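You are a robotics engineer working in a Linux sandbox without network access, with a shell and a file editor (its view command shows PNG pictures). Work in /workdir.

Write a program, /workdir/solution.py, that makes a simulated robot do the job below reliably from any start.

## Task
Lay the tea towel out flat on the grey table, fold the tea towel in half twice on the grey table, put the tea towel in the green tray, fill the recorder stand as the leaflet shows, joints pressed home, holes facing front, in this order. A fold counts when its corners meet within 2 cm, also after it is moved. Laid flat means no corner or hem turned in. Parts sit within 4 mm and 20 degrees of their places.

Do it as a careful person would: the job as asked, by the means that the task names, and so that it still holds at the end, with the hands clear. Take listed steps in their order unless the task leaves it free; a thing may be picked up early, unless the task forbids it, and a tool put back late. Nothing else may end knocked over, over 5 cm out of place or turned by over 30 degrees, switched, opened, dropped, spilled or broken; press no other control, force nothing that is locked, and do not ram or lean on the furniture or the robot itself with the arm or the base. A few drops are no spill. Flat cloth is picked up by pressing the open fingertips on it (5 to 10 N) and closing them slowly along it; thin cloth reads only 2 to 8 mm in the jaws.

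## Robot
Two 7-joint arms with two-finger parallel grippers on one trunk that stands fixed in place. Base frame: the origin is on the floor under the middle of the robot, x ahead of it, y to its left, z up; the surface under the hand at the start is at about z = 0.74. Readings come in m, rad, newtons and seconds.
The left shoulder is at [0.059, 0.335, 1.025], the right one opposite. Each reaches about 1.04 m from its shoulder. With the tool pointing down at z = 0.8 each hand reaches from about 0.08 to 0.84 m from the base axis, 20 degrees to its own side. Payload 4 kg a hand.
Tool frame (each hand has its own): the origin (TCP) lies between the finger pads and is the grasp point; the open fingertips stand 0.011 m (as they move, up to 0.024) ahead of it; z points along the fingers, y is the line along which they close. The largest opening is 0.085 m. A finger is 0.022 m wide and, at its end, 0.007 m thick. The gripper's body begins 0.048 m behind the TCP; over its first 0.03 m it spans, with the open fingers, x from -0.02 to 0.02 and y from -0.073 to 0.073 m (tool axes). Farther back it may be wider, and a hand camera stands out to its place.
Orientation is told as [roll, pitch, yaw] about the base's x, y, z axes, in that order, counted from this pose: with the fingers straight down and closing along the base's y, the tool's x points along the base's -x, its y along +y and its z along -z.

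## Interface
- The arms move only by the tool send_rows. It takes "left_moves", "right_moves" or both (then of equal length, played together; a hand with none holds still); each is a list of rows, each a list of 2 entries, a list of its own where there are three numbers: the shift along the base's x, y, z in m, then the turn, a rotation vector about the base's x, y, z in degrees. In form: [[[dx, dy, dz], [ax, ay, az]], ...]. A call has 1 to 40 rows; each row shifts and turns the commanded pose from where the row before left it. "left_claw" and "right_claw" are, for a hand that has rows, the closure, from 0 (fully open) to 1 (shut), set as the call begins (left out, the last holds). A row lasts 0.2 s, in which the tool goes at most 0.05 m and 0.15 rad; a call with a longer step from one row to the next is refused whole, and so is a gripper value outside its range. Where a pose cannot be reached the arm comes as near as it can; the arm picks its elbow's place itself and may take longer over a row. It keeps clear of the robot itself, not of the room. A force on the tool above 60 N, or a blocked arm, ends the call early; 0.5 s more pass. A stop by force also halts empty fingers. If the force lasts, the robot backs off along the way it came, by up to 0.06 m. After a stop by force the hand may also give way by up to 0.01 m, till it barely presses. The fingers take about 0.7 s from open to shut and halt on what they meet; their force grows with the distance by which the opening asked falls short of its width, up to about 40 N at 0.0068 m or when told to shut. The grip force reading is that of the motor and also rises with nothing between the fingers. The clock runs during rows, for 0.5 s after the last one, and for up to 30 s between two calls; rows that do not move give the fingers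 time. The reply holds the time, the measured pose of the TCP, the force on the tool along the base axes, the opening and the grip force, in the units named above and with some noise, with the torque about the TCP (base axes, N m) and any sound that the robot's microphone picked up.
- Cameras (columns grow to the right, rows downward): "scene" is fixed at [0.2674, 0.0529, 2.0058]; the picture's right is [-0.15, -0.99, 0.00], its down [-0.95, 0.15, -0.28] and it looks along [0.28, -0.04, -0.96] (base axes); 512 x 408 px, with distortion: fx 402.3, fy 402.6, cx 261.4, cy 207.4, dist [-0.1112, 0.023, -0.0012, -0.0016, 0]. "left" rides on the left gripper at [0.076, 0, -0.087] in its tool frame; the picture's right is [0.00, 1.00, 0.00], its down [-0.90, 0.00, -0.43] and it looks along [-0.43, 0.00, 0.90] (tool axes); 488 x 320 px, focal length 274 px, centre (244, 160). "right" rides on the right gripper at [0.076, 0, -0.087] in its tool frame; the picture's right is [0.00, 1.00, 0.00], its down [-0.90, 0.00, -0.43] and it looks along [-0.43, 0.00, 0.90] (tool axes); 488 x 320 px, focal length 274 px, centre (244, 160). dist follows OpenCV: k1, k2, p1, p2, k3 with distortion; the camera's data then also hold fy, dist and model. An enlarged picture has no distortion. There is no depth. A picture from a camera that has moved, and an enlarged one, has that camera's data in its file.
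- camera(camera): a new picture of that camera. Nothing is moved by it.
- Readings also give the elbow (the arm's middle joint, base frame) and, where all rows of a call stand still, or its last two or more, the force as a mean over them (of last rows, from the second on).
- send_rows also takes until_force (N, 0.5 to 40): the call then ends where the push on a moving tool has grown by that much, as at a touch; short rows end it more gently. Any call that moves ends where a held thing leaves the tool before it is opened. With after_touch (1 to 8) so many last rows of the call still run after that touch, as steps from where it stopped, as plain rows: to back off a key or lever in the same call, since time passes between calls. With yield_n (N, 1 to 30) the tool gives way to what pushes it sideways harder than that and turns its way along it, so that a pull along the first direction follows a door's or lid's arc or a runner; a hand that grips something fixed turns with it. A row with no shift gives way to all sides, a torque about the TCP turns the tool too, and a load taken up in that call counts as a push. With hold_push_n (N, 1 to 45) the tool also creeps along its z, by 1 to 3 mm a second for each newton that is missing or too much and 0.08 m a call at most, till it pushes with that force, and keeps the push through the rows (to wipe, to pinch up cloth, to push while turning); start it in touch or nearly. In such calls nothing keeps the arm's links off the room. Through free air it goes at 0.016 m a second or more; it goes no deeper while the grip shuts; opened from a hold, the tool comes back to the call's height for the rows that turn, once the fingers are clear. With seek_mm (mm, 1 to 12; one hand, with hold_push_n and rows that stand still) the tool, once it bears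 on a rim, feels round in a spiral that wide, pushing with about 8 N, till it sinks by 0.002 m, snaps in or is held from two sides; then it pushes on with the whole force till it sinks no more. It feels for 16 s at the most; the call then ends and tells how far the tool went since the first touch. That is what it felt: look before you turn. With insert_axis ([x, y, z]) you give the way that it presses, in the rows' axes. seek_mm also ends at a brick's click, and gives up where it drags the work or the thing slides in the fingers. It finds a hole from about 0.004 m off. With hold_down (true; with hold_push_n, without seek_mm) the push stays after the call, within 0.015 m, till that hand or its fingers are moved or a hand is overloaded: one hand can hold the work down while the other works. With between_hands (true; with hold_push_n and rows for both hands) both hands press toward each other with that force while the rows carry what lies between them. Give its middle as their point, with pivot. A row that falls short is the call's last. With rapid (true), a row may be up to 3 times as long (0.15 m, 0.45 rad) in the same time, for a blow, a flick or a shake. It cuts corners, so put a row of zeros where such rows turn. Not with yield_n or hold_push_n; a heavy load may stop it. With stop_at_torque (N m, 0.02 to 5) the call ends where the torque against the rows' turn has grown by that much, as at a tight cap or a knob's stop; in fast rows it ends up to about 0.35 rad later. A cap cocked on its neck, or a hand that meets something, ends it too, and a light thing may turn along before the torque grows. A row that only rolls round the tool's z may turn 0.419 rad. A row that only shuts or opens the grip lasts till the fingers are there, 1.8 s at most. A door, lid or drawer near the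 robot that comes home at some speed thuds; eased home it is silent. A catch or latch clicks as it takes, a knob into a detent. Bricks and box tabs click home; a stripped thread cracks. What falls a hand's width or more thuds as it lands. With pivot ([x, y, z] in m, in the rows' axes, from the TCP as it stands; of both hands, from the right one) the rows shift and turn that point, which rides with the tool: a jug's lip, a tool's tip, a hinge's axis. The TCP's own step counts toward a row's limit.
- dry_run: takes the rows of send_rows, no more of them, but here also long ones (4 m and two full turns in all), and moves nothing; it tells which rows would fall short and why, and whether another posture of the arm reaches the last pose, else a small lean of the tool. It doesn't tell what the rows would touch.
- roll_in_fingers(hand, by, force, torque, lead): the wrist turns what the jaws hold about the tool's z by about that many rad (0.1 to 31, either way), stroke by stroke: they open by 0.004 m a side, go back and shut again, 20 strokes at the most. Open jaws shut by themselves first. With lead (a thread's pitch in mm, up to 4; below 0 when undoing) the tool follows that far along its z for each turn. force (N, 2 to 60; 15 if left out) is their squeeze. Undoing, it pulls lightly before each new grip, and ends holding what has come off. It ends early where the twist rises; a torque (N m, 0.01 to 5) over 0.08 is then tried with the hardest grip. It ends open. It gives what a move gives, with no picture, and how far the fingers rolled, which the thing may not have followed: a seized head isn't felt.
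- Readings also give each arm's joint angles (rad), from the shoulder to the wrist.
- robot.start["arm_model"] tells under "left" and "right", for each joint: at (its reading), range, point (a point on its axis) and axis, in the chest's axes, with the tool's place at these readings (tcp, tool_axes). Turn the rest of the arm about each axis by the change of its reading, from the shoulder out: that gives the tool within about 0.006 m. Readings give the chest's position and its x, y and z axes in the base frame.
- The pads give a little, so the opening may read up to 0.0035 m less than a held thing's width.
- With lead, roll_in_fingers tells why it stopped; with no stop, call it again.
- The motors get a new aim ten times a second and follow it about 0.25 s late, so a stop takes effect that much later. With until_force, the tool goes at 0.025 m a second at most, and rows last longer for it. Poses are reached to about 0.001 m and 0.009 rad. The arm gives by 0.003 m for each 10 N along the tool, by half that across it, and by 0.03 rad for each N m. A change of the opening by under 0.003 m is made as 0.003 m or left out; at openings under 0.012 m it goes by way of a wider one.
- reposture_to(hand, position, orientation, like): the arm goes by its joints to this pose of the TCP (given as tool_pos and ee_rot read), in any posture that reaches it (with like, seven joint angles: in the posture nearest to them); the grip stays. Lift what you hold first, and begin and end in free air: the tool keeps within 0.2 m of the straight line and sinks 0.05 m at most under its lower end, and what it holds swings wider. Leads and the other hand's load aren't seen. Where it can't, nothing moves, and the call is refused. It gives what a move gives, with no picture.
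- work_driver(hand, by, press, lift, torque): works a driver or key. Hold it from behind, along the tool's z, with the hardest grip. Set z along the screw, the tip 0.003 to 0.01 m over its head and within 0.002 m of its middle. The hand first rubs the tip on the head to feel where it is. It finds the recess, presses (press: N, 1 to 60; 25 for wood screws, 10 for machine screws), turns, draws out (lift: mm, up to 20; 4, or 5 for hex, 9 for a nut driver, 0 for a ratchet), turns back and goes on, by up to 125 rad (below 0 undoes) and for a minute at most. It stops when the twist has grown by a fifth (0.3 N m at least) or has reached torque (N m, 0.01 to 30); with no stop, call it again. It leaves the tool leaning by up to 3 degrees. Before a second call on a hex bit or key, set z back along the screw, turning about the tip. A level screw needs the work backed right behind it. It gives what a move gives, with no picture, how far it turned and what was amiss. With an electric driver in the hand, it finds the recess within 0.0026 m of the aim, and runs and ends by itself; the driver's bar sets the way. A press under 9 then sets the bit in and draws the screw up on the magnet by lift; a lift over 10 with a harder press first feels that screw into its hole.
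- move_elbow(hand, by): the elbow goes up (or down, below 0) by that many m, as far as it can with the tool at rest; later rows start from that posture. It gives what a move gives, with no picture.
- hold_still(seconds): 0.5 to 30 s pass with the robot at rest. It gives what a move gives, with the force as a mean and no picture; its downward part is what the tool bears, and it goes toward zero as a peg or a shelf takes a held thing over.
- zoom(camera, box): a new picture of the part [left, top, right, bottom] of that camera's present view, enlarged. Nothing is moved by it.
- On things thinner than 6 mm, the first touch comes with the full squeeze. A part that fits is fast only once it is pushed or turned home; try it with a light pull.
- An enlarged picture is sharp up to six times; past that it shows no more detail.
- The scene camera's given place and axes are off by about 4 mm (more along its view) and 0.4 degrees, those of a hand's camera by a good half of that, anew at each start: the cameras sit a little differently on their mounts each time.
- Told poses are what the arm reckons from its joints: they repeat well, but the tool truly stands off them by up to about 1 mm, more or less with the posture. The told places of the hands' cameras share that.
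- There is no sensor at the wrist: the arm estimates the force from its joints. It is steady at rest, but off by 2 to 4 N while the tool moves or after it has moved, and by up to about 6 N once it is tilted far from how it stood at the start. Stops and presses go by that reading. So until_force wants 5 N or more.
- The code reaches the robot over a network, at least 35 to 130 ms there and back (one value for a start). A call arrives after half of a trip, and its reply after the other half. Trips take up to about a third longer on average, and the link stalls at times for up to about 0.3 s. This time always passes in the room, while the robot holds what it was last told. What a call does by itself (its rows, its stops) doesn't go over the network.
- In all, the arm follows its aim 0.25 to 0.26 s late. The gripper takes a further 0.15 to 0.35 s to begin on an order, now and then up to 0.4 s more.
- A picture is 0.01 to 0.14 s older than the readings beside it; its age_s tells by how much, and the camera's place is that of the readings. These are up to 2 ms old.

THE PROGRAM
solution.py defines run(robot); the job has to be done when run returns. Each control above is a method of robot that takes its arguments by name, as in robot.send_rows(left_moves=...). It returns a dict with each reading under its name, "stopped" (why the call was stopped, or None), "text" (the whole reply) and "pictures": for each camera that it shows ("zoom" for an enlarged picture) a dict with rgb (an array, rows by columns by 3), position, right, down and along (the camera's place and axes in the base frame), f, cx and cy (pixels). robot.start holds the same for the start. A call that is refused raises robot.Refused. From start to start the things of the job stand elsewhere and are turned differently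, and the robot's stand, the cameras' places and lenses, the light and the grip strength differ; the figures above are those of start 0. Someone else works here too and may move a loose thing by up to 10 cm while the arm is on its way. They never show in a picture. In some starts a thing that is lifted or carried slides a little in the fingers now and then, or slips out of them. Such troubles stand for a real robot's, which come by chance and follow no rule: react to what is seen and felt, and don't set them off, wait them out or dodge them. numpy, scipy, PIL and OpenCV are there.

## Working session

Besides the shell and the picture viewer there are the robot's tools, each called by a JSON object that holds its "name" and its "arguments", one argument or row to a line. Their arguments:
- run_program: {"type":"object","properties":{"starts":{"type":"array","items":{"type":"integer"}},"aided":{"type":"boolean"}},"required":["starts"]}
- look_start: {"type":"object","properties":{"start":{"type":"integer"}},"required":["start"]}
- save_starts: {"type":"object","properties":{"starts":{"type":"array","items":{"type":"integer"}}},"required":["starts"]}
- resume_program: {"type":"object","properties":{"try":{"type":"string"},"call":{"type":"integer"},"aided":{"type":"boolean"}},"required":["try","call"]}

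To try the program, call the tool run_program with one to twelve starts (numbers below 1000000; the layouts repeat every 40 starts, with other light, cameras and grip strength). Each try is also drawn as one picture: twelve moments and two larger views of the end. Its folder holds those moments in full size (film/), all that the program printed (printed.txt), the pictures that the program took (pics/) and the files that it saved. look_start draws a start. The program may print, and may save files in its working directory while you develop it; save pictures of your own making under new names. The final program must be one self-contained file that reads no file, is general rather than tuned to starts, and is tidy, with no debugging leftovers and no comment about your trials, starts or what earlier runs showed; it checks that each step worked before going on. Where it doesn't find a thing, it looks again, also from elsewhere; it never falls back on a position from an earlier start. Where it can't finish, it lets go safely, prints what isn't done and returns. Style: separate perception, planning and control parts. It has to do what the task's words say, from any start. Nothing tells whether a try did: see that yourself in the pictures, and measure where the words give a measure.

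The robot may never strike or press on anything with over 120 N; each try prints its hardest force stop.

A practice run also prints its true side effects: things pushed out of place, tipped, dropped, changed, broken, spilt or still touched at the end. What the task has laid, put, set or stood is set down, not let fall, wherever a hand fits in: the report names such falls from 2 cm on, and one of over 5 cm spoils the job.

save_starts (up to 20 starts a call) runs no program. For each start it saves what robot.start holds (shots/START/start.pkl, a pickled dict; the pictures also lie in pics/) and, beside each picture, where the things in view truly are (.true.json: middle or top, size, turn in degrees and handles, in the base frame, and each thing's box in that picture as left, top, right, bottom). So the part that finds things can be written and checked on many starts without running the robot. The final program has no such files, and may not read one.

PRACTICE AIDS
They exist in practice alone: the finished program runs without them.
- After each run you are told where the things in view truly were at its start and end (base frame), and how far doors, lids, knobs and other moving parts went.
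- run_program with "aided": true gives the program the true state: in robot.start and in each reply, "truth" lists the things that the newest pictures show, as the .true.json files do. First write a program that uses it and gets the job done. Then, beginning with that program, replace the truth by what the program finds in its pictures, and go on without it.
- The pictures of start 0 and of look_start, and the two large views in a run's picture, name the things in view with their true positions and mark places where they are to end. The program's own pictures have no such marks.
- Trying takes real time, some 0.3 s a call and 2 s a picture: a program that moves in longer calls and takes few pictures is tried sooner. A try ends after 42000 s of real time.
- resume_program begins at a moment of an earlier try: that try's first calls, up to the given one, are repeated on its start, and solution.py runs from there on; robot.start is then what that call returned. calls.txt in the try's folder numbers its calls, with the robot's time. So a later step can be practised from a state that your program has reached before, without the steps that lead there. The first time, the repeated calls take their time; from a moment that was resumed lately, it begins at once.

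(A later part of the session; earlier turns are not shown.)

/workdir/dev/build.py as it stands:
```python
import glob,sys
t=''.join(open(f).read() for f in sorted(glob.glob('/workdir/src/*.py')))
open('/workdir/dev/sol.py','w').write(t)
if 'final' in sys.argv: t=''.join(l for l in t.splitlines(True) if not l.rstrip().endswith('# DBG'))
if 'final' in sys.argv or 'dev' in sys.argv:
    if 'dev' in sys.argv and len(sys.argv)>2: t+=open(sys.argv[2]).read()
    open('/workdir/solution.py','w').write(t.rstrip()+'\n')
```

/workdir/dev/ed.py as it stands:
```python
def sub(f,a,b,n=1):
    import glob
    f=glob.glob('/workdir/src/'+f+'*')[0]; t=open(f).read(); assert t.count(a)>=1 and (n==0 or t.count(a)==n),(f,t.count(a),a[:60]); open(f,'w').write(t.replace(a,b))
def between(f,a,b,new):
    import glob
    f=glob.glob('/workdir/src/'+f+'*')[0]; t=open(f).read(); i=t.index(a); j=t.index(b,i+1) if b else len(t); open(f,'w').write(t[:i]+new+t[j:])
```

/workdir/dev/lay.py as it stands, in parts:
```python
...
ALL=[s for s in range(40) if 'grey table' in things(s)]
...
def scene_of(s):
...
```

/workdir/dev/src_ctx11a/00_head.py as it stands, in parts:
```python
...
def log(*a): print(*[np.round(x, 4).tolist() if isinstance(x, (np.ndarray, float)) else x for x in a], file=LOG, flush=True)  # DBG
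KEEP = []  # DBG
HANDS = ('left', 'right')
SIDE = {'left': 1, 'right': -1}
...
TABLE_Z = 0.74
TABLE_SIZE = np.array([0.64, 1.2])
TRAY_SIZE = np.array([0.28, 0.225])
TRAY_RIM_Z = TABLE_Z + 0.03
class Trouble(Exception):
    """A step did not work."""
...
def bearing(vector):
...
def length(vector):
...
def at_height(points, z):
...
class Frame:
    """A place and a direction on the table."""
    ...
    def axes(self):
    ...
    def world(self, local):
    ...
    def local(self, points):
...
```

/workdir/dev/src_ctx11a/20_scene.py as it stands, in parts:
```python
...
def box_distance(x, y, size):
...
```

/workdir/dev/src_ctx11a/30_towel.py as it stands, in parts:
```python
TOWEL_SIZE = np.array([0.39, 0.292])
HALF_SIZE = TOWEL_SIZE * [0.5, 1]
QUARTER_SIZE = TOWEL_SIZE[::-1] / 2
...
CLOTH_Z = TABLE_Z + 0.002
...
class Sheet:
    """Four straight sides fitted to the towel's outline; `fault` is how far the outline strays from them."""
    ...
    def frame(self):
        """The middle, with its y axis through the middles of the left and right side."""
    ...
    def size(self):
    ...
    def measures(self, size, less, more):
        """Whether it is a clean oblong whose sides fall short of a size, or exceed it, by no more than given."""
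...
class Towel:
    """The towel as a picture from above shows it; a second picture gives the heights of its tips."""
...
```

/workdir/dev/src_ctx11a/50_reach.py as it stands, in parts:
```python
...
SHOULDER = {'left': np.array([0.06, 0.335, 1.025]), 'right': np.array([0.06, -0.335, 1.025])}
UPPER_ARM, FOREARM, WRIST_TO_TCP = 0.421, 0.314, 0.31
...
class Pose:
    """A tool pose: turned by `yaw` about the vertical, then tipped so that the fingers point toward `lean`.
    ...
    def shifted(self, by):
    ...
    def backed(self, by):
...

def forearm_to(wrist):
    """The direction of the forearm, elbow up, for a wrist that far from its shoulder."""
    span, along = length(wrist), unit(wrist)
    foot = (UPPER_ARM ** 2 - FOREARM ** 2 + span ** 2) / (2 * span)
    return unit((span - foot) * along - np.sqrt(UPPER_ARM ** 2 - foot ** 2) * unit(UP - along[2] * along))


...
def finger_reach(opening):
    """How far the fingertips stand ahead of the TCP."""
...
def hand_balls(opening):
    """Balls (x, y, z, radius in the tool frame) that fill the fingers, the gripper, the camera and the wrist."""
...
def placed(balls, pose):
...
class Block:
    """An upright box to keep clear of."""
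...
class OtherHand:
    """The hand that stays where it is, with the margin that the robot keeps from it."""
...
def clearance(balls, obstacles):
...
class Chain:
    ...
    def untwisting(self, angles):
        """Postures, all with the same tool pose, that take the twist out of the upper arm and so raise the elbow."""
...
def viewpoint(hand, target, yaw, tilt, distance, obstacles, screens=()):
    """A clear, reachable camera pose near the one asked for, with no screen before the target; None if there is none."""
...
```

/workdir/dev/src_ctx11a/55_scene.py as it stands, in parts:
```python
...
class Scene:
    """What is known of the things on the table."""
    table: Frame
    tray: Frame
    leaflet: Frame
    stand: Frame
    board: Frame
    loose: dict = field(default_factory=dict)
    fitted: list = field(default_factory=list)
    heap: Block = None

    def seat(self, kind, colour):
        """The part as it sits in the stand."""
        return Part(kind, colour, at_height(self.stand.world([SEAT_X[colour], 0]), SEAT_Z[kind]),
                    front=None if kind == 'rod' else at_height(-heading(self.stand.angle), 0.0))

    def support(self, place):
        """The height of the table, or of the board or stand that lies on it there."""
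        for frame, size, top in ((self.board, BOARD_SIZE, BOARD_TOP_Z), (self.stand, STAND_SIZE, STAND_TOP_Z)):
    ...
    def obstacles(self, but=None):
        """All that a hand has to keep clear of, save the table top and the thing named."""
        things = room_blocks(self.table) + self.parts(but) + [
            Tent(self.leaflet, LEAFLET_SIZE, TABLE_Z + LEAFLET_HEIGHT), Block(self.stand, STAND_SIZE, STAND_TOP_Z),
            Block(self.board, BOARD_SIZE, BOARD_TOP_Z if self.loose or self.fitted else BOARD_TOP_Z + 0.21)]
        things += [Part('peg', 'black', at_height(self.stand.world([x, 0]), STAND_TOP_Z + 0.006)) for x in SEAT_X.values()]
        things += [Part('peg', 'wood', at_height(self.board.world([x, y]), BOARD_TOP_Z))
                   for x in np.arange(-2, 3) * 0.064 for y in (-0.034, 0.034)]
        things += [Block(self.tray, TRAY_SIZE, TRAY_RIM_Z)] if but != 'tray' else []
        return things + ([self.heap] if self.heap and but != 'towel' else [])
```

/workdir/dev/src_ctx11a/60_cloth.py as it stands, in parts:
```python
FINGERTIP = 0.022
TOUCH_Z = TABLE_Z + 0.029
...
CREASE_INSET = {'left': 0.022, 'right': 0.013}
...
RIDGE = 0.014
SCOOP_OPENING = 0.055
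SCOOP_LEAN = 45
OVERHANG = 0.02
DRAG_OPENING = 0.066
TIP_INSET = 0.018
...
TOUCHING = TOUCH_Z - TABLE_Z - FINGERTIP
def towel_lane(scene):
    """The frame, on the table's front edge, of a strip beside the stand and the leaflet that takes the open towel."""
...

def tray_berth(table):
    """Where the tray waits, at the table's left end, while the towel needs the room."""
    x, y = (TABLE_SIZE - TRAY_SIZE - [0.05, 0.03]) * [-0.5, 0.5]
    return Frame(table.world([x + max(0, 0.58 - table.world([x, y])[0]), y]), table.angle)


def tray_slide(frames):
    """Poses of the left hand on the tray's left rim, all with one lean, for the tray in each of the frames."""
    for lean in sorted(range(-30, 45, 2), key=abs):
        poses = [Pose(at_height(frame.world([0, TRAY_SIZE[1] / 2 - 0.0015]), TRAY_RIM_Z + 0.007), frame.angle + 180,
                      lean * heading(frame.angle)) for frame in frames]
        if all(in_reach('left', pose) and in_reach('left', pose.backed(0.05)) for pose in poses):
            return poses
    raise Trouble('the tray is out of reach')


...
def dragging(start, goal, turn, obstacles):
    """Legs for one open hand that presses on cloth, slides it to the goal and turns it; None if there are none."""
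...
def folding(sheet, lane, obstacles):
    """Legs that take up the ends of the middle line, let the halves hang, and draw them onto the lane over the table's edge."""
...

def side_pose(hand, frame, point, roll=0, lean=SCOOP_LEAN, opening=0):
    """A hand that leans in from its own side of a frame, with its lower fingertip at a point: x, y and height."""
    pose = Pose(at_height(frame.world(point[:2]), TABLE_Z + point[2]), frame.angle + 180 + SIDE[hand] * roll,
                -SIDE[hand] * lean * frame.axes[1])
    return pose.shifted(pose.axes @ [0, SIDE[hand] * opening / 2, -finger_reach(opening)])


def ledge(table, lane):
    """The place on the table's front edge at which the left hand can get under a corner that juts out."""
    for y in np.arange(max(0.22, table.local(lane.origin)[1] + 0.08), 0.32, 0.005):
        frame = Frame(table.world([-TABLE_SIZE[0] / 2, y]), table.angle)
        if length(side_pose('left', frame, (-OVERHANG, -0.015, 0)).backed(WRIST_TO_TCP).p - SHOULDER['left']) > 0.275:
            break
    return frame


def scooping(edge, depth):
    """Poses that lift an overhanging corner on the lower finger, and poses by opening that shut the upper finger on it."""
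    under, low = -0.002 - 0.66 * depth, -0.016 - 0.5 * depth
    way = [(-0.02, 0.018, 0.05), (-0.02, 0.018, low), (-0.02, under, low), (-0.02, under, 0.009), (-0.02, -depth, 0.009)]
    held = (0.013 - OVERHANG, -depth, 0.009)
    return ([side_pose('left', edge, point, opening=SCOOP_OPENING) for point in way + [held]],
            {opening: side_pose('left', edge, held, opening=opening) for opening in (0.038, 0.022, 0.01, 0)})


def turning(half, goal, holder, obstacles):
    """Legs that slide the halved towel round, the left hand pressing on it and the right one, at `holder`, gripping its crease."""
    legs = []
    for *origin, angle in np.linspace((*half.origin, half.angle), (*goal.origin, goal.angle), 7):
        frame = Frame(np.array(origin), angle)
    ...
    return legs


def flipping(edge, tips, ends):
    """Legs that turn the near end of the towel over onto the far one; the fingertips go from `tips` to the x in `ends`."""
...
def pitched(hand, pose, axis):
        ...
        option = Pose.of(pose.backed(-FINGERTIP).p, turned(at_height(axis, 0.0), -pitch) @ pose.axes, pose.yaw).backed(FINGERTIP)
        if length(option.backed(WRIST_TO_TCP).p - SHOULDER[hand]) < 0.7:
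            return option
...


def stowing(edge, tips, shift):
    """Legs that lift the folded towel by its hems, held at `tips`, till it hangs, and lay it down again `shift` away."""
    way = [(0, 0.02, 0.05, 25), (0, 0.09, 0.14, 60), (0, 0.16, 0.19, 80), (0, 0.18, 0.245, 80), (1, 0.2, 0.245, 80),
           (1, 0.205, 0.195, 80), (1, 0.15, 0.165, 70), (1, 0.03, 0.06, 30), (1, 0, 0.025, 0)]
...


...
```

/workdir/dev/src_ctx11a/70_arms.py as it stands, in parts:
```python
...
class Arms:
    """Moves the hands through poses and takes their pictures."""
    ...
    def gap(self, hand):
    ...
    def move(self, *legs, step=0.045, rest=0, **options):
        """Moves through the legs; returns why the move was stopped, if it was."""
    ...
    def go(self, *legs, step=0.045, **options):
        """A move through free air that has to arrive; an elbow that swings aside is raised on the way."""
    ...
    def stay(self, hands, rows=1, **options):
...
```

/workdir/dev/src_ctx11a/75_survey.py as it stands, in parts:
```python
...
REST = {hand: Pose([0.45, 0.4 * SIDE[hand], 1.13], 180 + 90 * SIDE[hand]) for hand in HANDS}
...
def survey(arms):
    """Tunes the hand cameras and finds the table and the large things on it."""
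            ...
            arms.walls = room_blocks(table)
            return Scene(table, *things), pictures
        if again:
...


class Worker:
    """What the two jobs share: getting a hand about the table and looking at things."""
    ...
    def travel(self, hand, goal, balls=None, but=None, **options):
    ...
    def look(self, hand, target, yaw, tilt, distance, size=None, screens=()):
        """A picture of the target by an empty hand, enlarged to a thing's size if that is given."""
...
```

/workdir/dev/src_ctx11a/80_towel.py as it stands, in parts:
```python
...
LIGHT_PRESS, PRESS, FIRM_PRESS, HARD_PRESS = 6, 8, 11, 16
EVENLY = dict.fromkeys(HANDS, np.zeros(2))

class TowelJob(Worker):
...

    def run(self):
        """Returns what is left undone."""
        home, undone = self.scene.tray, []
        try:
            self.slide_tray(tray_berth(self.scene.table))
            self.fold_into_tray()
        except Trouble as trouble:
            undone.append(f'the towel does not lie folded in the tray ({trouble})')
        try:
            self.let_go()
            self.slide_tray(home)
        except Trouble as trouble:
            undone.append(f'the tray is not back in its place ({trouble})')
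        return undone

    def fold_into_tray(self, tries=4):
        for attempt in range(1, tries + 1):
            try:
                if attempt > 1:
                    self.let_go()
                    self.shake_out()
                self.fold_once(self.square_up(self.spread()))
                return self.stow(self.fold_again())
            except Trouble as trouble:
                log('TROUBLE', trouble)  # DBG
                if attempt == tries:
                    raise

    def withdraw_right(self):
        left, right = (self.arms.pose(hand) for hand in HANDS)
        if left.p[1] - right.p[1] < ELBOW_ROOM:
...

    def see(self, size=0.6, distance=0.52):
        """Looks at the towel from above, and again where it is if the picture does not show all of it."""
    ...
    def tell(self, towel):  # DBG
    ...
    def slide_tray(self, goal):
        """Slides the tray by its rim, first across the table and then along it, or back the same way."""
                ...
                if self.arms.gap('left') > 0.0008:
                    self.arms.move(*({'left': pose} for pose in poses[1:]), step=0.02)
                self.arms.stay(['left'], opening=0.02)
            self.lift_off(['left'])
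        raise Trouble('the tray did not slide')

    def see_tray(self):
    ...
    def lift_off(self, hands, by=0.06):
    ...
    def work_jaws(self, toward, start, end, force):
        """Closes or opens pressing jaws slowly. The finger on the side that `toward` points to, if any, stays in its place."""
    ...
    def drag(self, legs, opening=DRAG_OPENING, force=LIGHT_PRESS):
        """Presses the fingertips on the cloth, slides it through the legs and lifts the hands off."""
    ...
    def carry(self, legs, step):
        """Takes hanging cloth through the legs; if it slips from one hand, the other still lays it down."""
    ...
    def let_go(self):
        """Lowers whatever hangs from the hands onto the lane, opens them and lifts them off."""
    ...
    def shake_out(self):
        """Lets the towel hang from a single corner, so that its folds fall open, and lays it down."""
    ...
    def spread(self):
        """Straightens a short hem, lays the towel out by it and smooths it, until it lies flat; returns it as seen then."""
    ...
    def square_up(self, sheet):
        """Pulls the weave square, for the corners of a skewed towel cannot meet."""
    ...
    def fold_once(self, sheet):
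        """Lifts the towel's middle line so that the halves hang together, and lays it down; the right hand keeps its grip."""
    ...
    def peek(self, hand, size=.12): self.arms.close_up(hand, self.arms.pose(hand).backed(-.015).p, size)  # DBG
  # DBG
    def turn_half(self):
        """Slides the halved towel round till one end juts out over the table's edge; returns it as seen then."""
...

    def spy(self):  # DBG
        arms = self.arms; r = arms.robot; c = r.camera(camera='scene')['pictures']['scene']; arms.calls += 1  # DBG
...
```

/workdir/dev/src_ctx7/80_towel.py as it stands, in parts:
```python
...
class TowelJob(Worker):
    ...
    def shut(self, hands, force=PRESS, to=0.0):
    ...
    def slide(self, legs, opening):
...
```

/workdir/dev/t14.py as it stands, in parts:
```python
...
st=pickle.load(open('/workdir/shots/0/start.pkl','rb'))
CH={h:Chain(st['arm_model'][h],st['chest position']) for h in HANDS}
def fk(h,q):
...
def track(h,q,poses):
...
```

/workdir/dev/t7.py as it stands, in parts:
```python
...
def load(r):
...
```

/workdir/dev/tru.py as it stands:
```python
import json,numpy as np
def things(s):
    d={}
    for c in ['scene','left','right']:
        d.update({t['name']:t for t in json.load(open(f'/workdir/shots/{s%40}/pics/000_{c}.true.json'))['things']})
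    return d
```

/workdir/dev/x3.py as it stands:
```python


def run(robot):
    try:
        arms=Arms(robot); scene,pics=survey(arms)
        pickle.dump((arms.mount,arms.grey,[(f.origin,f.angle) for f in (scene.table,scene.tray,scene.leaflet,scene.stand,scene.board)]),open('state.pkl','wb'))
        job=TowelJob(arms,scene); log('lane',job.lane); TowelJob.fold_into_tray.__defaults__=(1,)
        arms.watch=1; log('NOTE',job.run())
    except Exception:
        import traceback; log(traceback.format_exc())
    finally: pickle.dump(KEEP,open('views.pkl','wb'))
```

```bash
cd /workdir && python - <<'E'
import sys; sys.path.insert(0,'/workdir/dev')
from ed import *
sub('60','''SCOOP_OPENING = 0.055
SCOOP_LEAN = 45
OVERHANG = 0.02
''','''SCOOP_OPENING = 0.06
SCOOP_LEAN = 45
NIP_OPENING = 0.036
OVERHANG = 0.025
''')
between('60','def tray_berth','def tray_slide','''def tray_berth(table):
    """Where the tray waits, at the table's left end, while the towel needs the room."""
    x, y = (TABLE_SIZE - TRAY_SIZE - [0.07, 0.03]) / 2
    return Frame(table.world([np.clip(0.69 - table.world([0, y])[0], -x, x), y]), table.angle)


''')
between('60','def scooping','def turning','''def at_ledge(edge, size):
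    """The middle of a folded towel whose near left corner juts out at the ledge."""
    return edge.world(size[::-1] * [0.5, -0.5] - [OVERHANG, 0])


def scooping(edge, depth):
    """Poses that lift an overhanging corner on the lower finger, and poses by opening that shut the upper finger on it."""
    under, low = -0.002 - 0.66 * depth, -0.02 - 0.5 * depth
    way = [(-0.018, y, height) for y, height in ((0.018, 0.05), (0.018, low), (under, low), (under, 0.009), (-depth, 0.009))]
    held = (0.016 - OVERHANG, -depth, 0.009)
    return ([side_pose('left', edge, point, opening=SCOOP_OPENING) for point in way + [held]],
            {opening: side_pose('left', edge, held, opening=opening) for opening in (0.04, 0.022, 0.01, 0)})


''')
between('60','def stowing','    way = [(0, 0.02','''def nipping(edge, corner):
    """The right hand's pose astride the overhanging end of the second crease."""
    x, y = edge.local(corner) + [0.026, 0.016]
    return Pose(at_height(edge.world([max(x, 0.002) - NIP_OPENING / 2, y]), TOUCH_Z + 0.005), edge.angle + 90)


def stowing(edge, tips, shift):
    """Legs that lift the folded towel by its hems, held at `tips`, till it hangs, and lay it down again `shift` away."""
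''')
between('80','    def run(self)','    def withdraw_right','''    def run(self):
        """Returns what is left undone."""
        home, undone = self.scene.tray, []
        try:
            self.fold_into_tray()
        except Trouble as trouble:
            undone.append(f'the towel does not lie folded in the tray ({trouble})')
        try:
            self.let_go()
            self.slide_tray(home)
        except Trouble as trouble:
            undone.append(f'the tray is not back in its place ({trouble})')
        return undone

    def fold_into_tray(self, tries=4):
        """Goes through all steps, and begins anew where one of them fails."""
        for attempt in range(1, tries + 1):
            try:
                self.let_go()
                self.slide_tray(tray_berth(self.scene.table))
                if attempt > 1:
                    self.shake_out()
                self.fold_once(self.square_up(self.spread()))
                return self.stow(self.fold_again())
            except Trouble as trouble:
                log('TROUBLE', trouble)  # DBG
                if attempt == tries:
                    raise

''')
sub('80','''step=0.02)
                self.arms.stay(['left'], opening=0.02)''','''step=0.02)
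                    self.scene.tray = goal
                self.arms.stay(['left'], opening=0.02)''')
between('80','    def turn_half','    def spy(','''    def lower_crease(self):
        """Brings the right hand down to the table with the crease; returns where the halved towel lies, reckoned from it."""
        right = self.arms.pose('right')
        tip = right.backed(-FINGERTIP).p
        self.arms.move({'right': right.shifted(at_height(0.006 * self.lane.axes[0], TABLE_Z + TOUCHING + 0.003 - tip[2]))}, step=0.01)
        return Frame(Frame(tip[:2], self.lane.angle).world([0.024, -CREASE_INSET['right']] + HALF_SIZE * [-0.5, 0.5]), self.lane.angle)

    def slide_half(self, start, goal):
        """Slides the halved towel with the left hand pressing on it and the right one gripping its crease."""
        legs = turning(start, goal, self.arms.pose('right'), self.scene.obstacles())
        self.arms.move({'left': legs[0]['left'].backed(0.06)}, opening=DRAG_OPENING)
        self.arms.move({'left': legs[0]['left'].backed(finger_reach(DRAG_OPENING) - finger_reach(0))}, step=0.025)
        self.arms.stay(['left'], 3, hold_push_n=PRESS)
        sunk = self.arms.pose('left').p - legs[0]['left'].p
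        self.arms.move(*({**leg, 'left': leg['left'].shifted(sunk)} for leg in legs[1:]), step=0.01, rest=1)
        self.lift_off(['left'])
        if not self.holds('right'):
            raise Trouble('the crease has slipped out of the fingers')

    def slide_quarter(self, start, goal):
        self.drag(dragging(start.origin, goal.origin, goal.angle - start.angle, self.scene.obstacles()))

    def holds(self, hand, layers=1):
        return self.arms.gap(hand) > (layers - 0.4) * LAYER

    def tips(self, frame):
        return {hand: frame.local(self.arms.pose(hand).backed(-finger_reach(0)).p) for hand in HANDS}

    def take_corners(self, slide, place, size, layers):
        """Takes the corners at the ledge with the left hand, and slides the towel first if need be; returns it as seen then."""
        for attempt in range(5):
            picture = self.look('left', at_height(place.origin, CLOTH_Z), 270, 15, 0.42, size.max() + 0.07)
            towel = picture and Towel([picture], Frame(place.origin, self.lane.angle))
            if not towel or towel.area < 0.6 * size.prod():
                break
            sheet = towel.sheet()
            miss = [-OVERHANG, 0] - self.ledge.local(sheet.corners[1])
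            log('NOTE ledge', (1000 * self.ledge.local(sheet.corners)).round().astype(int).tolist(), 'CALLS', self.arms.calls); self.tell(towel)  # DBG
            if (np.abs(miss) > [0.006, 0.025]).any():
                place = Frame(sheet.frame.origin + miss @ self.ledge.axes, place.angle)
                slide(Frame(sheet.frame.origin, place.angle), place)
                continue
            self.scoop(sheet, 0.0055 * layers)
            if self.holds('left', layers if attempt < 2 else layers / 2):
                return sheet
            self.slip_out({'left': self.arms.pose('left')})
        raise Trouble('the corners of the towel could not be taken')

    def left_side(self, sheet):
        """The frame along the towel's left side where that crosses the table's edge."""
        far, near = self.ledge.local(sheet.corners[:2])
        return Frame(self.ledge.world([0, np.interp(0, *zip(near, far))]), self.ledge.angle + bearing(far - near))

    def scoop(self, sheet, depth):
        edge = Frame(self.left_side(sheet).origin, self.ledge.angle)
        lifting, shutting = scooping(edge, depth)
        self.arms.go({'left': side_pose('left', edge, (0.1, 0.04, 0.2))}, {'left': lifting[0]}, opening=SCOOP_OPENING)
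        self.arms.move(*({'left': pose} for pose in lifting[1:3]), step=0.008); self.peek('left'); lifting = lifting[2:]  # DBG
        self.arms.move(*({'left': pose} for pose in lifting[1:]), step=0.008)
        self.peek('left')  # DBG
        for opening, pose in shutting.items():
            self.arms.move({'left': pose}, step=0.003, opening=opening)
        self.peek('left')  # DBG

    def slip_out(self, poses):
        """Opens hands that lean in from their sides and draws their lower fingers out from under the cloth."""
        parted = {hand: pose.shifted(0.006 * np.sign(pose.axes[2, 1]) * pose.axes[:, 1]) for hand, pose in poses.items()}
        self.arms.move(parted, opening=0.016, rest=2)
        self.arms.move({hand: pose.shifted(0.025 * SIDE[hand] * self.ledge.axes[1]) for hand, pose in parted.items()}, step=0.006)
        self.lift_off(poses, 0.08)
        self.arms.move({hand: Pose(self.arms.pose(hand).p, 180 + 90 * SIDE[hand]) for hand in poses})

    def fold_again(self):
        """Turns one end of the halved towel over onto the other, holding it at both sides; returns the towel as seen then."""
        place = Frame(at_ledge(self.ledge, HALF_SIZE), self.ledge.angle - 90)
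        self.slide_half(self.lower_crease(), place)
        sheet = self.take_corners(self.slide_half, place, HALF_SIZE, 2)
        edge = self.left_side(sheet)
        tips, (far_left, near_left, _, far_right) = self.tips(edge), edge.local(sheet.corners)[:, 0]
        legs = flipping(edge, tips, {'left': far_left - 0.007 - (tips['left'][0] - near_left),
                                     'right': far_right - 0.005 - CREASE_INSET['right']})
        self.arms.move(*legs, step=0.015)
        for hand in HANDS: self.peek(hand, .2)  # DBG
        self.slip_out(legs[-1])
        self.place = edge.world([0.2, -0.1])
        return self.see_folded()

    def see_folded(self):
        """The twice folded towel's outline, which is too large if the corners do not meet."""
        sheet = self.see(0.34, 0.48).sheet()
        if not sheet.measures(QUARTER_SIZE, 0.02, 0.013):
            raise Trouble('the corners do not meet')
        return sheet

    def stow(self, sheet):
        """Slides the hems out over the table's edge and the tray in behind, lifts the towel by its hems and lays it in."""
        ledge = self.ledge
        place = Frame(at_ledge(ledge, QUARTER_SIZE), ledge.angle + 90)
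        self.slide_quarter(sheet.frame, place)
        self.slide_tray(Frame(place.origin + 0.26 * ledge.axes[0], ledge.angle))
        sheet = self.take_corners(self.slide_quarter, place, QUARTER_SIZE, 4)
        self.nip(nipping(ledge, sheet.corners[2]))
        legs = stowing(ledge, self.tips(ledge), ledge.local(self.scene.tray.origin) - ledge.local(sheet.frame.origin))
        self.carry(legs[:5], 0.015)
        self.arms.stay(HANDS, 2)
        self.spy()  # DBG
        self.carry(legs[5:], 0.015)
        self.arms.move({hand: pose.shifted(-0.008 * SIDE[hand] * pose.axes[:, 1]) for hand, pose in legs[-1].items()},
                       opening=0.025, rest=2)
        self.lift_off(HANDS, 0.08)
        self.place = self.scene.tray.origin
        corners = self.see_folded().corners
        if box_distance(*self.see_tray().local(corners).T, TRAY_SIZE).max() > 0:
            raise Trouble('the towel hangs over the rim')

    def nip(self, pose):
        """Takes the overhanging end of the second crease with the right hand."""
        self.travel('right', pose.shifted([0, -0.08, 0.06]), hand_balls(NIP_OPENING), opening=NIP_OPENING)
        for deeper in (0, 0.005, 0.01):
            start, opening = pose.shifted(deeper / 2 * self.ledge.axes[0]), NIP_OPENING + deeper
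            self.arms.move({'right': start.backed(0.035)}, {'right': start}, step=0.015, opening=opening)
            self.arms.stay(['right'], 3, hold_push_n=PRESS)
            self.work_jaws({'right': self.ledge.axes[0]}, opening, 0, PRESS)
            self.lift_off(['right'], 0.012)
            self.peek('right')  # DBG
            if self.holds('right'):
                return
        raise Trouble('the crease could not be taken')

''')
sub('80','EVENLY =','LAYER = 0.0012\nEVENLY =')
sub('55','    heap: Block = None\n','')
sub('55','''        things += [Block(self.tray, TRAY_SIZE, TRAY_RIM_Z)] if but != 'tray' else []
        return things + ([self.heap] if self.heap and but != 'towel' else [])''','''        return things + ([Block(self.tray, TRAY_SIZE, TRAY_RIM_Z)] if but != 'tray' else [])''')
E
cat > src/99_run.py <<'E'


def park(arms, scene):
    """Takes the empty hands up and away from the work."""
    worker = Worker(arms, scene)
    for hand in HANDS:
        with contextlib.suppress(Trouble):
            worker.travel(hand, REST[hand])


def run(robot):
    arms, undone = Arms(robot), []
    try:
        scene = survey(arms)
        pickle.dump((arms.mount, arms.grey, [(f.origin, f.angle) for f in (scene.table, scene.tray, scene.leaflet, scene.stand, scene.board)]), open('state.pkl', 'wb')); arms.watch = 1  # DBG
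        for job in (TowelJob, RecorderJob):
            undone += job(arms, scene).run()
            park(arms, scene)
            log('NOTE', undone, 'CALLS', arms.calls); arms.watch = 0  # DBG
    except Trouble as trouble:
        undone.append(f'the job was not begun ({trouble})')
    finally: pickle.dump(KEEP, open('views.pkl', 'wb'))  # DBG
    for line in undone:
        print('Not done:', line)
E
python - <<'E'
import sys; sys.path.insert(0,'/workdir/dev')
from ed import *
sub('75','return Scene(table, *things), pictures','return Scene(table, *things)')
E
sed -i 's/scene,pics=survey/scene=survey/' dev/x3.py
python dev/build.py
cat > dev/t18.py <<'E'
from t14 import *
lim=np.degrees(st['arm_model']['right']['range'])
for s in (map(int,sys.argv[1:]) if sys.argv[1:] else ALL):
    sc,T=scene_of(s); L=towel_lane(sc); E=ledge(sc.table,L); ob=sc.obstacles()
    try:
        tray_slide([sc.home,sc.tray])
        sh=Sheet(Frame(L.world([.223,0]),L.angle).corners(TOWEL_SIZE),0); f=folding(sh,L,ob)
        right=f[-1]['right']; tip=right.backed(-FINGERTIP).p
        holder = right.shifted(at_height(0.006 * L.axes[0], TABLE_Z + TOUCHING + 0.003 - tip[2]))
        half = Frame(Frame(tip[:2], L.angle).world([0.024, -CREASE_INSET['right']] + HALF_SIZE * [-0.5, 0.5]), L.angle)
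        goal = Frame(at_ledge(E,HALF_SIZE), E.angle - 90)
        t=turning(half,goal,holder,ob); li,shut=scooping(E,.022)
        fl=flipping(E,{'left':(-.009,-.012),'right':(-.012,-.177)},{'left':.25,'right':.25})
        out_=[fl[-1]['left'].shifted(.025*E.axes[1])]
        vp=viewpoint('left',at_height(goal.origin,CLOTH_Z),270,15,.42,ob+[OtherHand(t[-1]['right'])])
        Q0=at_ledge(E,QUARTER_SIZE); d=dragging(E.world([.195,-.1]),Q0,90,ob)
        b=sc.tray; sc.tray=Frame(Q0+.26*E.axes[0],E.angle); ts=tray_slide([b,Frame(sc.table.world([sc.table.local(sc.tray.origin)[0],.4725]),E.angle),sc.tray]); ob2=sc.obstacles()
        so=stowing(E,{'left':np.array([-.009,-.022]),'right':np.array([.002,-.13])},np.array([.26,0])); n=nipping(E,E.world([-.025,-.146]))
    except Trouble as e: print(s,e); continue
    out='%2d e%.2f y%.2f %d%s'%(s,L.origin[0],sc.table.local(E.origin)[1],vp is not None,d and list(d[0])[0][0])
    for h,o,way in (('left',ob,[vp,side_pose('left',E,(.1,.04,.2)),*li,shut[0],*[l['left'] for l in fl],*out_]),('right',ob,[l['right'] for l in t+fl]),('left',ob2,[vp,side_pose('left',E,(.1,.04,.2)),shut[0],*[l['left'] for l in so]]),('right',ob2,[n,*[l['right'] for l in so]])):
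        q,H=home(h); q=CH[h].untwisting(track(h,q,[H,way[0]])[-1])[-1]; Q=np.array(track(h,q,way)); D=np.degrees(Q)
        m=np.minimum(D-lim[:,0],lim[:,1]-D); P=np.array([fk(h,q)[0] for q in Q])
        arm=np.concatenate([np.linspace(p[3],p[5],6) for p in P]); arm=np.c_[arm,np.full(len(arm),.05)]
        hc=min(clearance(placed(hand_balls(SCOOP_OPENING if any(p is x for x in li) else .016),p),o) for p in way)
        out+='|j%d:%2d t%2d a%3d h%3d'%(m.min(0).argmin()+1,m.min(),np.abs(D[:,2]).max(),1000*clearance(arm,o),1000*hc)
    print(out)
tb=Block(sc.table,TABLE_SIZE,TABLE_Z); print([round(clearance(placed(hand_balls(SCOOP_OPENING),p),[tb]),4) for p in li],[round(clearance(placed(hand_balls(0),l['left']),[tb]),4) for l in fl+so])
E
cd dev && python t18.py
```

```text
 0 e0.39 y0.22 1l|j4:21 t33 a174 h 13|j7:26 t36 a 23 h 27|j4:24 t30 a250 h-12|j7:21 t24 a197 h-10
 1 e0.40 y0.22 1l|j4:14 t44 a174 h 13|j7:29 t36 a102 h101|j4:17 t40 a246 h-12|j6:28 t17 a273 h-10
 2 e0.32 y0.22 1l|j4: 5 t38 a174 h 11|j4:32 t40 a148 h 97|j4: 8 t28 a189 h-12|j7:27 t10 a276 h -8
 3 e0.30 y0.22 1l|j4: 4 t23 a174 h 13|j4:33 t40 a101 h 52|j4: 7 t13 a182 h-12|j7:19 t12 a276 h -8
 4 e0.30 y0.22 1l|j4: 4 t28 a174 h 14|j7:32 t37 a134 h 74|j4: 6 t19 a163 h-12|j7:22 t20 a256 h -9
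 5 e0.42 y0.22 1l|j4:19 t46 a174 h 13|j7:30 t36 a119 h 42|j4:21 t43 a250 h-12|j6:27 t16 a274 h -9
 6 e0.25 y0.29 1r|j4: 1 t45 a177 h-12|j7:28 t38 a189 h 21|j4: 1 t39 a134 h-12|j7:14 t25 a269 h-10
 7 e0.40 y0.22 1l|j4:18 t42 a174 h 13|j7:35 t37 a 84 h 42|j4:21 t40 a250 h-12|j6:27 t14 a276 h -8
 8 e0.39 y0.22 1l|j4:25 t31 a174 h 13|j7:24 t36 a141 h 55|j4:28 t29 a250 h-12|j7:10 t30 a264 h-11
 9 e0.28 y0.22 1l|j4: 5 t28 a174 h 13|j4:38 t40 a161 h 54|j4: 6 t19 a163 h-12|j7:17 t15 a276 h -8
10 e0.36 y0.26 1l|j4: 6 t50 a174 h  3|j7:34 t38 a147 h111|j4: 9 t37 a198 h-12|j6:26 t14 a276 h -8
11 e0.32 y0.22 1l|j4: 7 t24 a174 h 13|j7:29 t36 a108 h 33|j4:10 t14 a189 h-12|j7:23 t21 a271 h-10
12 e0.33 y0.26 1l|j4: 4 t22 a174 h  3|j7:31 t37 a156 h 91|j4: 7 t16 a182 h-12|j6:28 t20 a274 h -9
13 e0.27 y0.29 1l|j4: 3 t27 a174 h -6|j4:34 t41 a175 h 48|j4: 5 t18 a163 h-12|j7:16 t12 a276 h -8
14 e0.38 y0.22 1l|j4:10 t41 a174 h 13|j7:31 t37 a123 h 39|j4:13 t36 a218 h-12|j6:27 t17 a274 h -9
15 e0.32 y0.23 1l|j4:13 t21 a174 h 11|j7:36 t38 a131 h 78|j4:15 t16 a208 h-12|j7:17 t17 a237 h -8
17 e0.44 y0.22 1l|j7:30 t40 a159 h 13|j7:23 t35 a 93 h 67|j6:34 t39 a250 h-12|j7:14 t30 a264 h-11
18 e0.33 y0.23 1l|j4: 6 t49 a174 h 11|j4:30 t40 a133 h105|j4: 9 t37 a198 h-12|j7:29 t 9 a276 h -8
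19 e0.33 y0.22 1l|j4: 7 t51 a174 h 13|j4:24 t41 a157 h 44|j4:10 t43 a208 h-12|j7:28 t 7 a265 h -8
20 e0.26 y0.32 1l|j4: 0 t35 a168 h 20|j7:38 t39 a191 h 35|j4: 0 t28 a134 h-12|j7:18 t16 a276 h -8
21 e0.33 y0.22 1l|j4: 8 t29 a174 h 13|j4:36 t39 a131 h 60|j4:11 t24 a198 h-12|j7:24 t12 a276 h -8
22 e0.26 y0.26 1l|j4: 2 t36 a171 h 20|j7:36 t38 a136 h 34|j4: 3 t28 a134 h-12|j7:16 t17 a249 h -8
23 e0.40 y0.22 1l|j4:24 t33 a174 h 13|j7:23 t35 a142 h 39|j4:27 t30 a250 h-12|j7: 9 t32 a252 h-12
24 e0.30 y0.32 1l|j4: 0 t28 a170 h  7|j7:32 t39 a178 h 69|j4: 3 t20 a153 h-12|j7:26 t18 a274 h -9
25 e0.23 y0.29 1r|j4: 1 t48 a180 h-21|j7:27 t36 a177 h 14|j4: 1 t43 a134 h-12|j7:12 t27 a266 h-11
26 e0.34 y0.28 1l|j4:11 t24 a174 h -2|j7:33 t37 a190 h109|j4:14 t20 a208 h-12|j7:24 t19 a275 h -9
28 e0.35 y0.22 1l|j4: 7 t28 a174 h 13|j7:28 t36 a119 h 75|j4:10 t22 a189 h-12|j7:27 t22 a254 h-10
29 e0.32 y0.22 1l|j4: 9 t22 a174 h 13|j7:34 t38 a 39 h 42|j4:11 t14 a189 h-12|j7:21 t18 a203 h -9
30 the tray is out of reach
31 e0.31 y0.32 1l|j4: 3 t23 a174 h -6|j4:36 t40 a210 h 85|j4: 6 t16 a172 h-12|j7:25 t12 a276 h -8
32 e0.42 y0.22 1l|j4:24 t41 a174 h 13|j7:30 t36 a 87 h 64|j4:28 t39 a250 h-12|j6:28 t19 a257 h-10
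33 e0.26 y0.22 1r|j4: 2 t37 a173 h 18|j7:30 t37 a117 h 44|j4: 3 t29 a134 h-12|j7:19 t22 a271 h-10
34 e0.36 y0.22 1l|j4:10 t33 a174 h 13|j7:29 t37 a 55 h 58|j4:13 t28 a208 h-12|j7:29 t21 a251 h-10
35 e0.41 y0.22 1l|j4:20 t47 a174 h 13|j4:33 t38 a 71 h 53|j4:22 t45 a250 h-12|j6:31 t10 a259 h -8
36 e0.27 y0.31 1r|j4: 2 t38 a173 h 16|j7:30 t38 a199 h 42|j4: 3 t30 a134 h-12|j7:19 t22 a271 h-10
37 the tray is out of reach
38 e0.35 y0.22 1l|j4: 6 t30 a174 h 13|j7:29 t37 a110 h 89|j4:10 t24 a189 h-12|j7:30 t20 a271 h-10
39 e0.34 y0.22 1l|j4: 5 t26 a174 h 13|j7:31 t37 a124 h 63|j4: 8 t19 a189 h-12|j6:28 t19 a274 h -9
[0.0472, -0.0015, -0.0015, 0.0102, 0.0102, 0.0052] [0.0284, 0.0761, 0.1192, 0.0911, 0.0463, 0.0137, 0.0456, 0.1347, 0.1848, 0.2398, 0.2394, 0.1895, 0.1597, 0.0554, 0.022]
```

```bash
cd /workdir && python - <<'E'
import sys; sys.path.insert(0,'/workdir/dev')
from ed import *
sub('60','OVERHANG = 0.025','OVERHANG = 0.026')
sub('60','way = [(-0.018, y, height)','way = [(-0.023, y, height)')
sub('60','held = (0.016 - OVERHANG','held = (0.017 - OVERHANG')
between('60','def side_pose','def at_ledge','''def side_pose(hand, frame, point, roll=0, lean=SCOOP_LEAN, opening=0):
    """A hand that leans in from its own side of a frame, with its lower fingertip at a point: x, y and height.

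    It leans farther than asked where its wrist would come too near the shoulder.
    """
    for more in range(16):
        pose = Pose(at_height(frame.world(point[:2]), TABLE_Z + point[2]), frame.angle + 180 + SIDE[hand] * roll,
                    -SIDE[hand] * (lean + more) * frame.axes[1])
        pose = pose.shifted(pose.axes @ [0, SIDE[hand] * opening / 2, -finger_reach(opening)])
        if wrist_span(hand, pose) > 0.285:
            break
    return pose


def ledge(table, lane):
    """The place on the table's front edge at which the left hand can get under a corner that juts out."""
    for y in np.linspace(np.clip(table.local(lane.origin)[1] + 0.08, 0.22, 0.32), 0.32, 11):
        frame = Frame(table.world([-TABLE_SIZE[0] / 2, y]), table.angle)
        if length(side_pose('left', frame, (-OVERHANG, -0.015, 0)).lean) < SCOOP_LEAN + 3.5:
            break
    return frame


''')
sub('60',"if length(option.backed(WRIST_TO_TCP).p - SHOULDER[hand]) < 0.7:","if wrist_span(hand, option) < 0.7:")
sub('50','def forearm_to(','''def wrist_span(hand, pose):
    return length(pose.backed(WRIST_TO_TCP).p - SHOULDER[hand])


def forearm_to(''')
sub('80',"pose.shifted(0.025 * SIDE[hand] * self.ledge.axes[1]) for hand, pose in parted.items()}, step=0.006)","pose.shifted(at_height(0.025 * SIDE[hand] * self.ledge.axes[1], 0.008))\n                        for hand, pose in parted.items()}, step=0.006)")
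E
python dev/build.py; cd dev; sed -i 's/shifted(.025\*E.axes\[1\])/shifted(at_height(.025*E.axes[1],.008))/; s/except Trouble as e: print(s,e); continue/except Trouble as e: import traceback; print(s,e,[f.name+str(f.lineno) for f in traceback.extract_tb(e.__traceback__)],sc.home,sc.tray); continue/' t18.py; python t18.py 2 6 10 13 20 22 24 25 26 30 31 33 36 37; cd ..; python dev/mo.py a 3 1 'shots/25/pics/*left.png' 'shots/25/pics/*scene.png' 'shots/6/pics/*scene.png'
```

```text
 2 e0.32 y0.24 1l|j4: 8 t29 a174 h 15|j4:34 t39 a162 h 97|j4: 9 t25 a189 h-12|j7:26 t11 a276 h -8
 6 e0.25 y0.29 1r|j4: 7 t46 a167 h-17|j7:28 t38 a189 h 20|j4: 7 t41 a134 h-12|j7:14 t25 a269 h-10
10 e0.36 y0.27 1l|j4: 8 t39 a174 h  6|j7:33 t38 a161 h116|j4: 9 t33 a198 h-12|j6:28 t15 a275 h -9
13 e0.27 y0.29 1l|j4: 8 t28 a158 h  1|j4:34 t41 a175 h 47|j4: 8 t18 a163 h-12|j7:16 t12 a276 h -8
20 e0.26 y0.32 1l|j4: 7 t37 a139 h 15|j7:37 t39 a193 h 34|j4: 7 t30 a134 h-12|j7:18 t16 a276 h -8
22 e0.26 y0.26 1r|j4: 8 t37 a155 h 18|j7:36 t38 a137 h 33|j4: 8 t29 a134 h-12|j7:16 t17 a256 h -8
24 e0.30 y0.32 1l|j4: 7 t30 a141 h  9|j7:31 t39 a179 h 70|j4: 8 t21 a153 h-12|j7:26 t20 a273 h-10
25 e0.23 y0.28 1r|j4: 7 t49 a167 h-24|j7:28 t36 a176 h 13|j4: 8 t45 a134 h-12|j7:11 t27 a269 h-10
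26 e0.34 y0.28 1l|j4:11 t24 a174 h  2|j7:33 t37 a190 h108|j4:14 t20 a208 h-12|j7:24 t19 a275 h -9
30 the tray is out of reach ['<module>18', 'stowing1443', 'pitched1423'] Frame(origin=array([0.71040886, 0.39632167]), angle=np.float64(-0.3157894736842106)) Frame(origin=array([0.78172619, 0.20483972]), angle=-4.0)
31 e0.31 y0.32 1l|j4: 8 t21 a149 h -6|j4:36 t40 a210 h 84|j4: 8 t14 a172 h-12|j7:25 t14 a276 h -8
33 e0.26 y0.22 1r|j4: 8 t38 a158 h 13|j7:30 t37 a117 h 43|j4: 7 t30 a134 h-12|j7:19 t22 a271 h-10
36 e0.27 y0.31 1r|j4: 7 t38 a158 h 11|j7:30 t38 a199 h 41|j4: 8 t30 a134 h-12|j7:19 t22 a271 h-10
37 the tray is out of reach ['<module>18', 'stowing1443', 'pitched1423'] Frame(origin=array([0.69552934, 0.40140481]), angle=np.float64(0.6842105263157894)) Frame(origin=array([0.77017763, 0.21119668]), angle=-3.0)
[0.0485, 0.0035, 0.0035, 0.0144, 0.0144, 0.0052] [0.0284, 0.0761, 0.1192, 0.0911, 0.0463, 0.0137, 0.144, 0.1677, 0.188, 0.2405, 0.2398, 0.1898, 0.1597, 0.0554, 0.022]
(408, 1536, 3) 3
```

View /workdir/view/a.png

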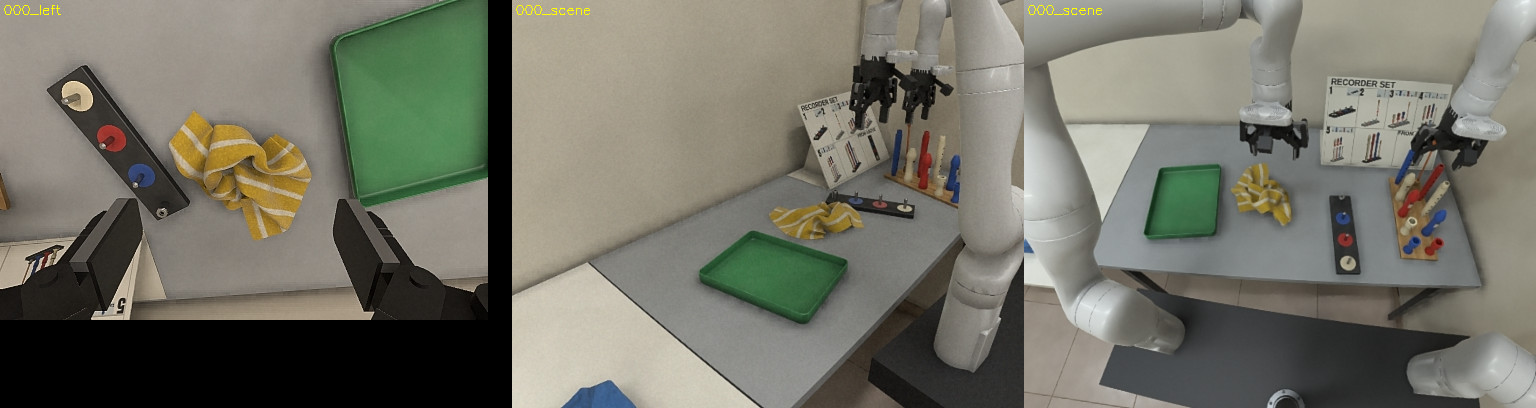

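```bash
cd /workdir/dev && python - <<'E'
from lay import *
for s,px in ((25,[(359,358),(420,312),(358,381)]),(6,[(117,291),(440,316),(76,384)])):
    st=pickle.load(open(f'/workdir/shots/{s}/start.pkl','rb')); c=st['pictures']['scene']
    K=np.array([[c['f'],0,c['cx']],[0,c.get('fy',c['f']),c['cy']],[0,0,1]])
    for p in px:
        u,v=cv2.undistortPoints(np.array([[p]],float),K,np.array(c.get('dist',[0]*5),float))[0,0]
        d=u*np.array(c['right'])+v*np.array(c['down'])+c['along']; o=np.array(c['position'])
        print(s,p,[(o+d*(z-o[2])/d[2]).round(3).tolist() for z in (.68,.72,.74,.76)])
print(sorted((round(scene_of(s)[0].table.world([-.32,.28])[0],3),s) for s in ALL))
E
```

```text
25 (359, 358) [[0.201, 0.411, 0.68], [0.181, 0.445, 0.72], [0.172, 0.461, 0.74], [0.162, 0.478, 0.76]]
25 (420, 312) [[0.189, 0.194, 0.68], [0.17, 0.241, 0.72], [0.161, 0.264, 0.74], [0.151, 0.288, 0.76]]
25 (358, 381) [[0.166, 0.459, 0.68], [0.149, 0.489, 0.72], [0.14, 0.505, 0.74], [0.132, 0.52, 0.76]]
6 (117, 291) [[0.177, 0.484, 0.68], [0.169, 0.461, 0.72], [0.165, 0.449, 0.74], [0.161, 0.437, 0.76]]
6 (440, 316) [[0.241, -0.498, 0.68], [0.229, -0.473, 0.72], [0.224, -0.46, 0.74], [0.218, -0.448, 0.76]]
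6 (76, 384) [[-0.086, 0.496, 0.68], [-0.081, 0.472, 0.72], [-0.079, 0.46, 0.74], [-0.076, 0.448, 0.76]]
[(np.float64(0.22), 25), (np.float64(0.231), 6), (np.float64(0.256), 33), (np.float64(0.258), 20), (np.float64(0.259), 36), (np.float64(0.261), 22), (np.float64(0.287), 13), (np.float64(0.289), 24), (np.float64(0.293), 4), (np.float64(0.294), 9), (np.float64(0.31), 3), (np.float64(0.311), 31), (np.float64(0.316), 11), (np.float64(0.32), 12), (np.float64(0.327), 29), (np.float64(0.328), 39), (np.float64(0.333), 2), (np.float64(0.338), 28), (np.float64(0.338), 38), (np.float64(0.34), 21), (np.float64(0.341), 15), (np.float64(0.341), 18), (np.float64(0.342), 19), (np.float64(0.343), 26), (np.float64(0.354), 10), (np.float64(0.357), 34), (np.float64(0.369), 14), (np.float64(0.394), 1), (np.float64(0.402), 0), (np.float64(0.406), 7), (np.float64(0.411), 8), (np.float64(0.413), 23), (np.float64(0.416), 35), (np.float64(0.419), 5), (np.float64(0.436), 32), (np.float64(0.446), 37), (np.float64(0.46), 30), (np.float64(0.465), 17)]
```

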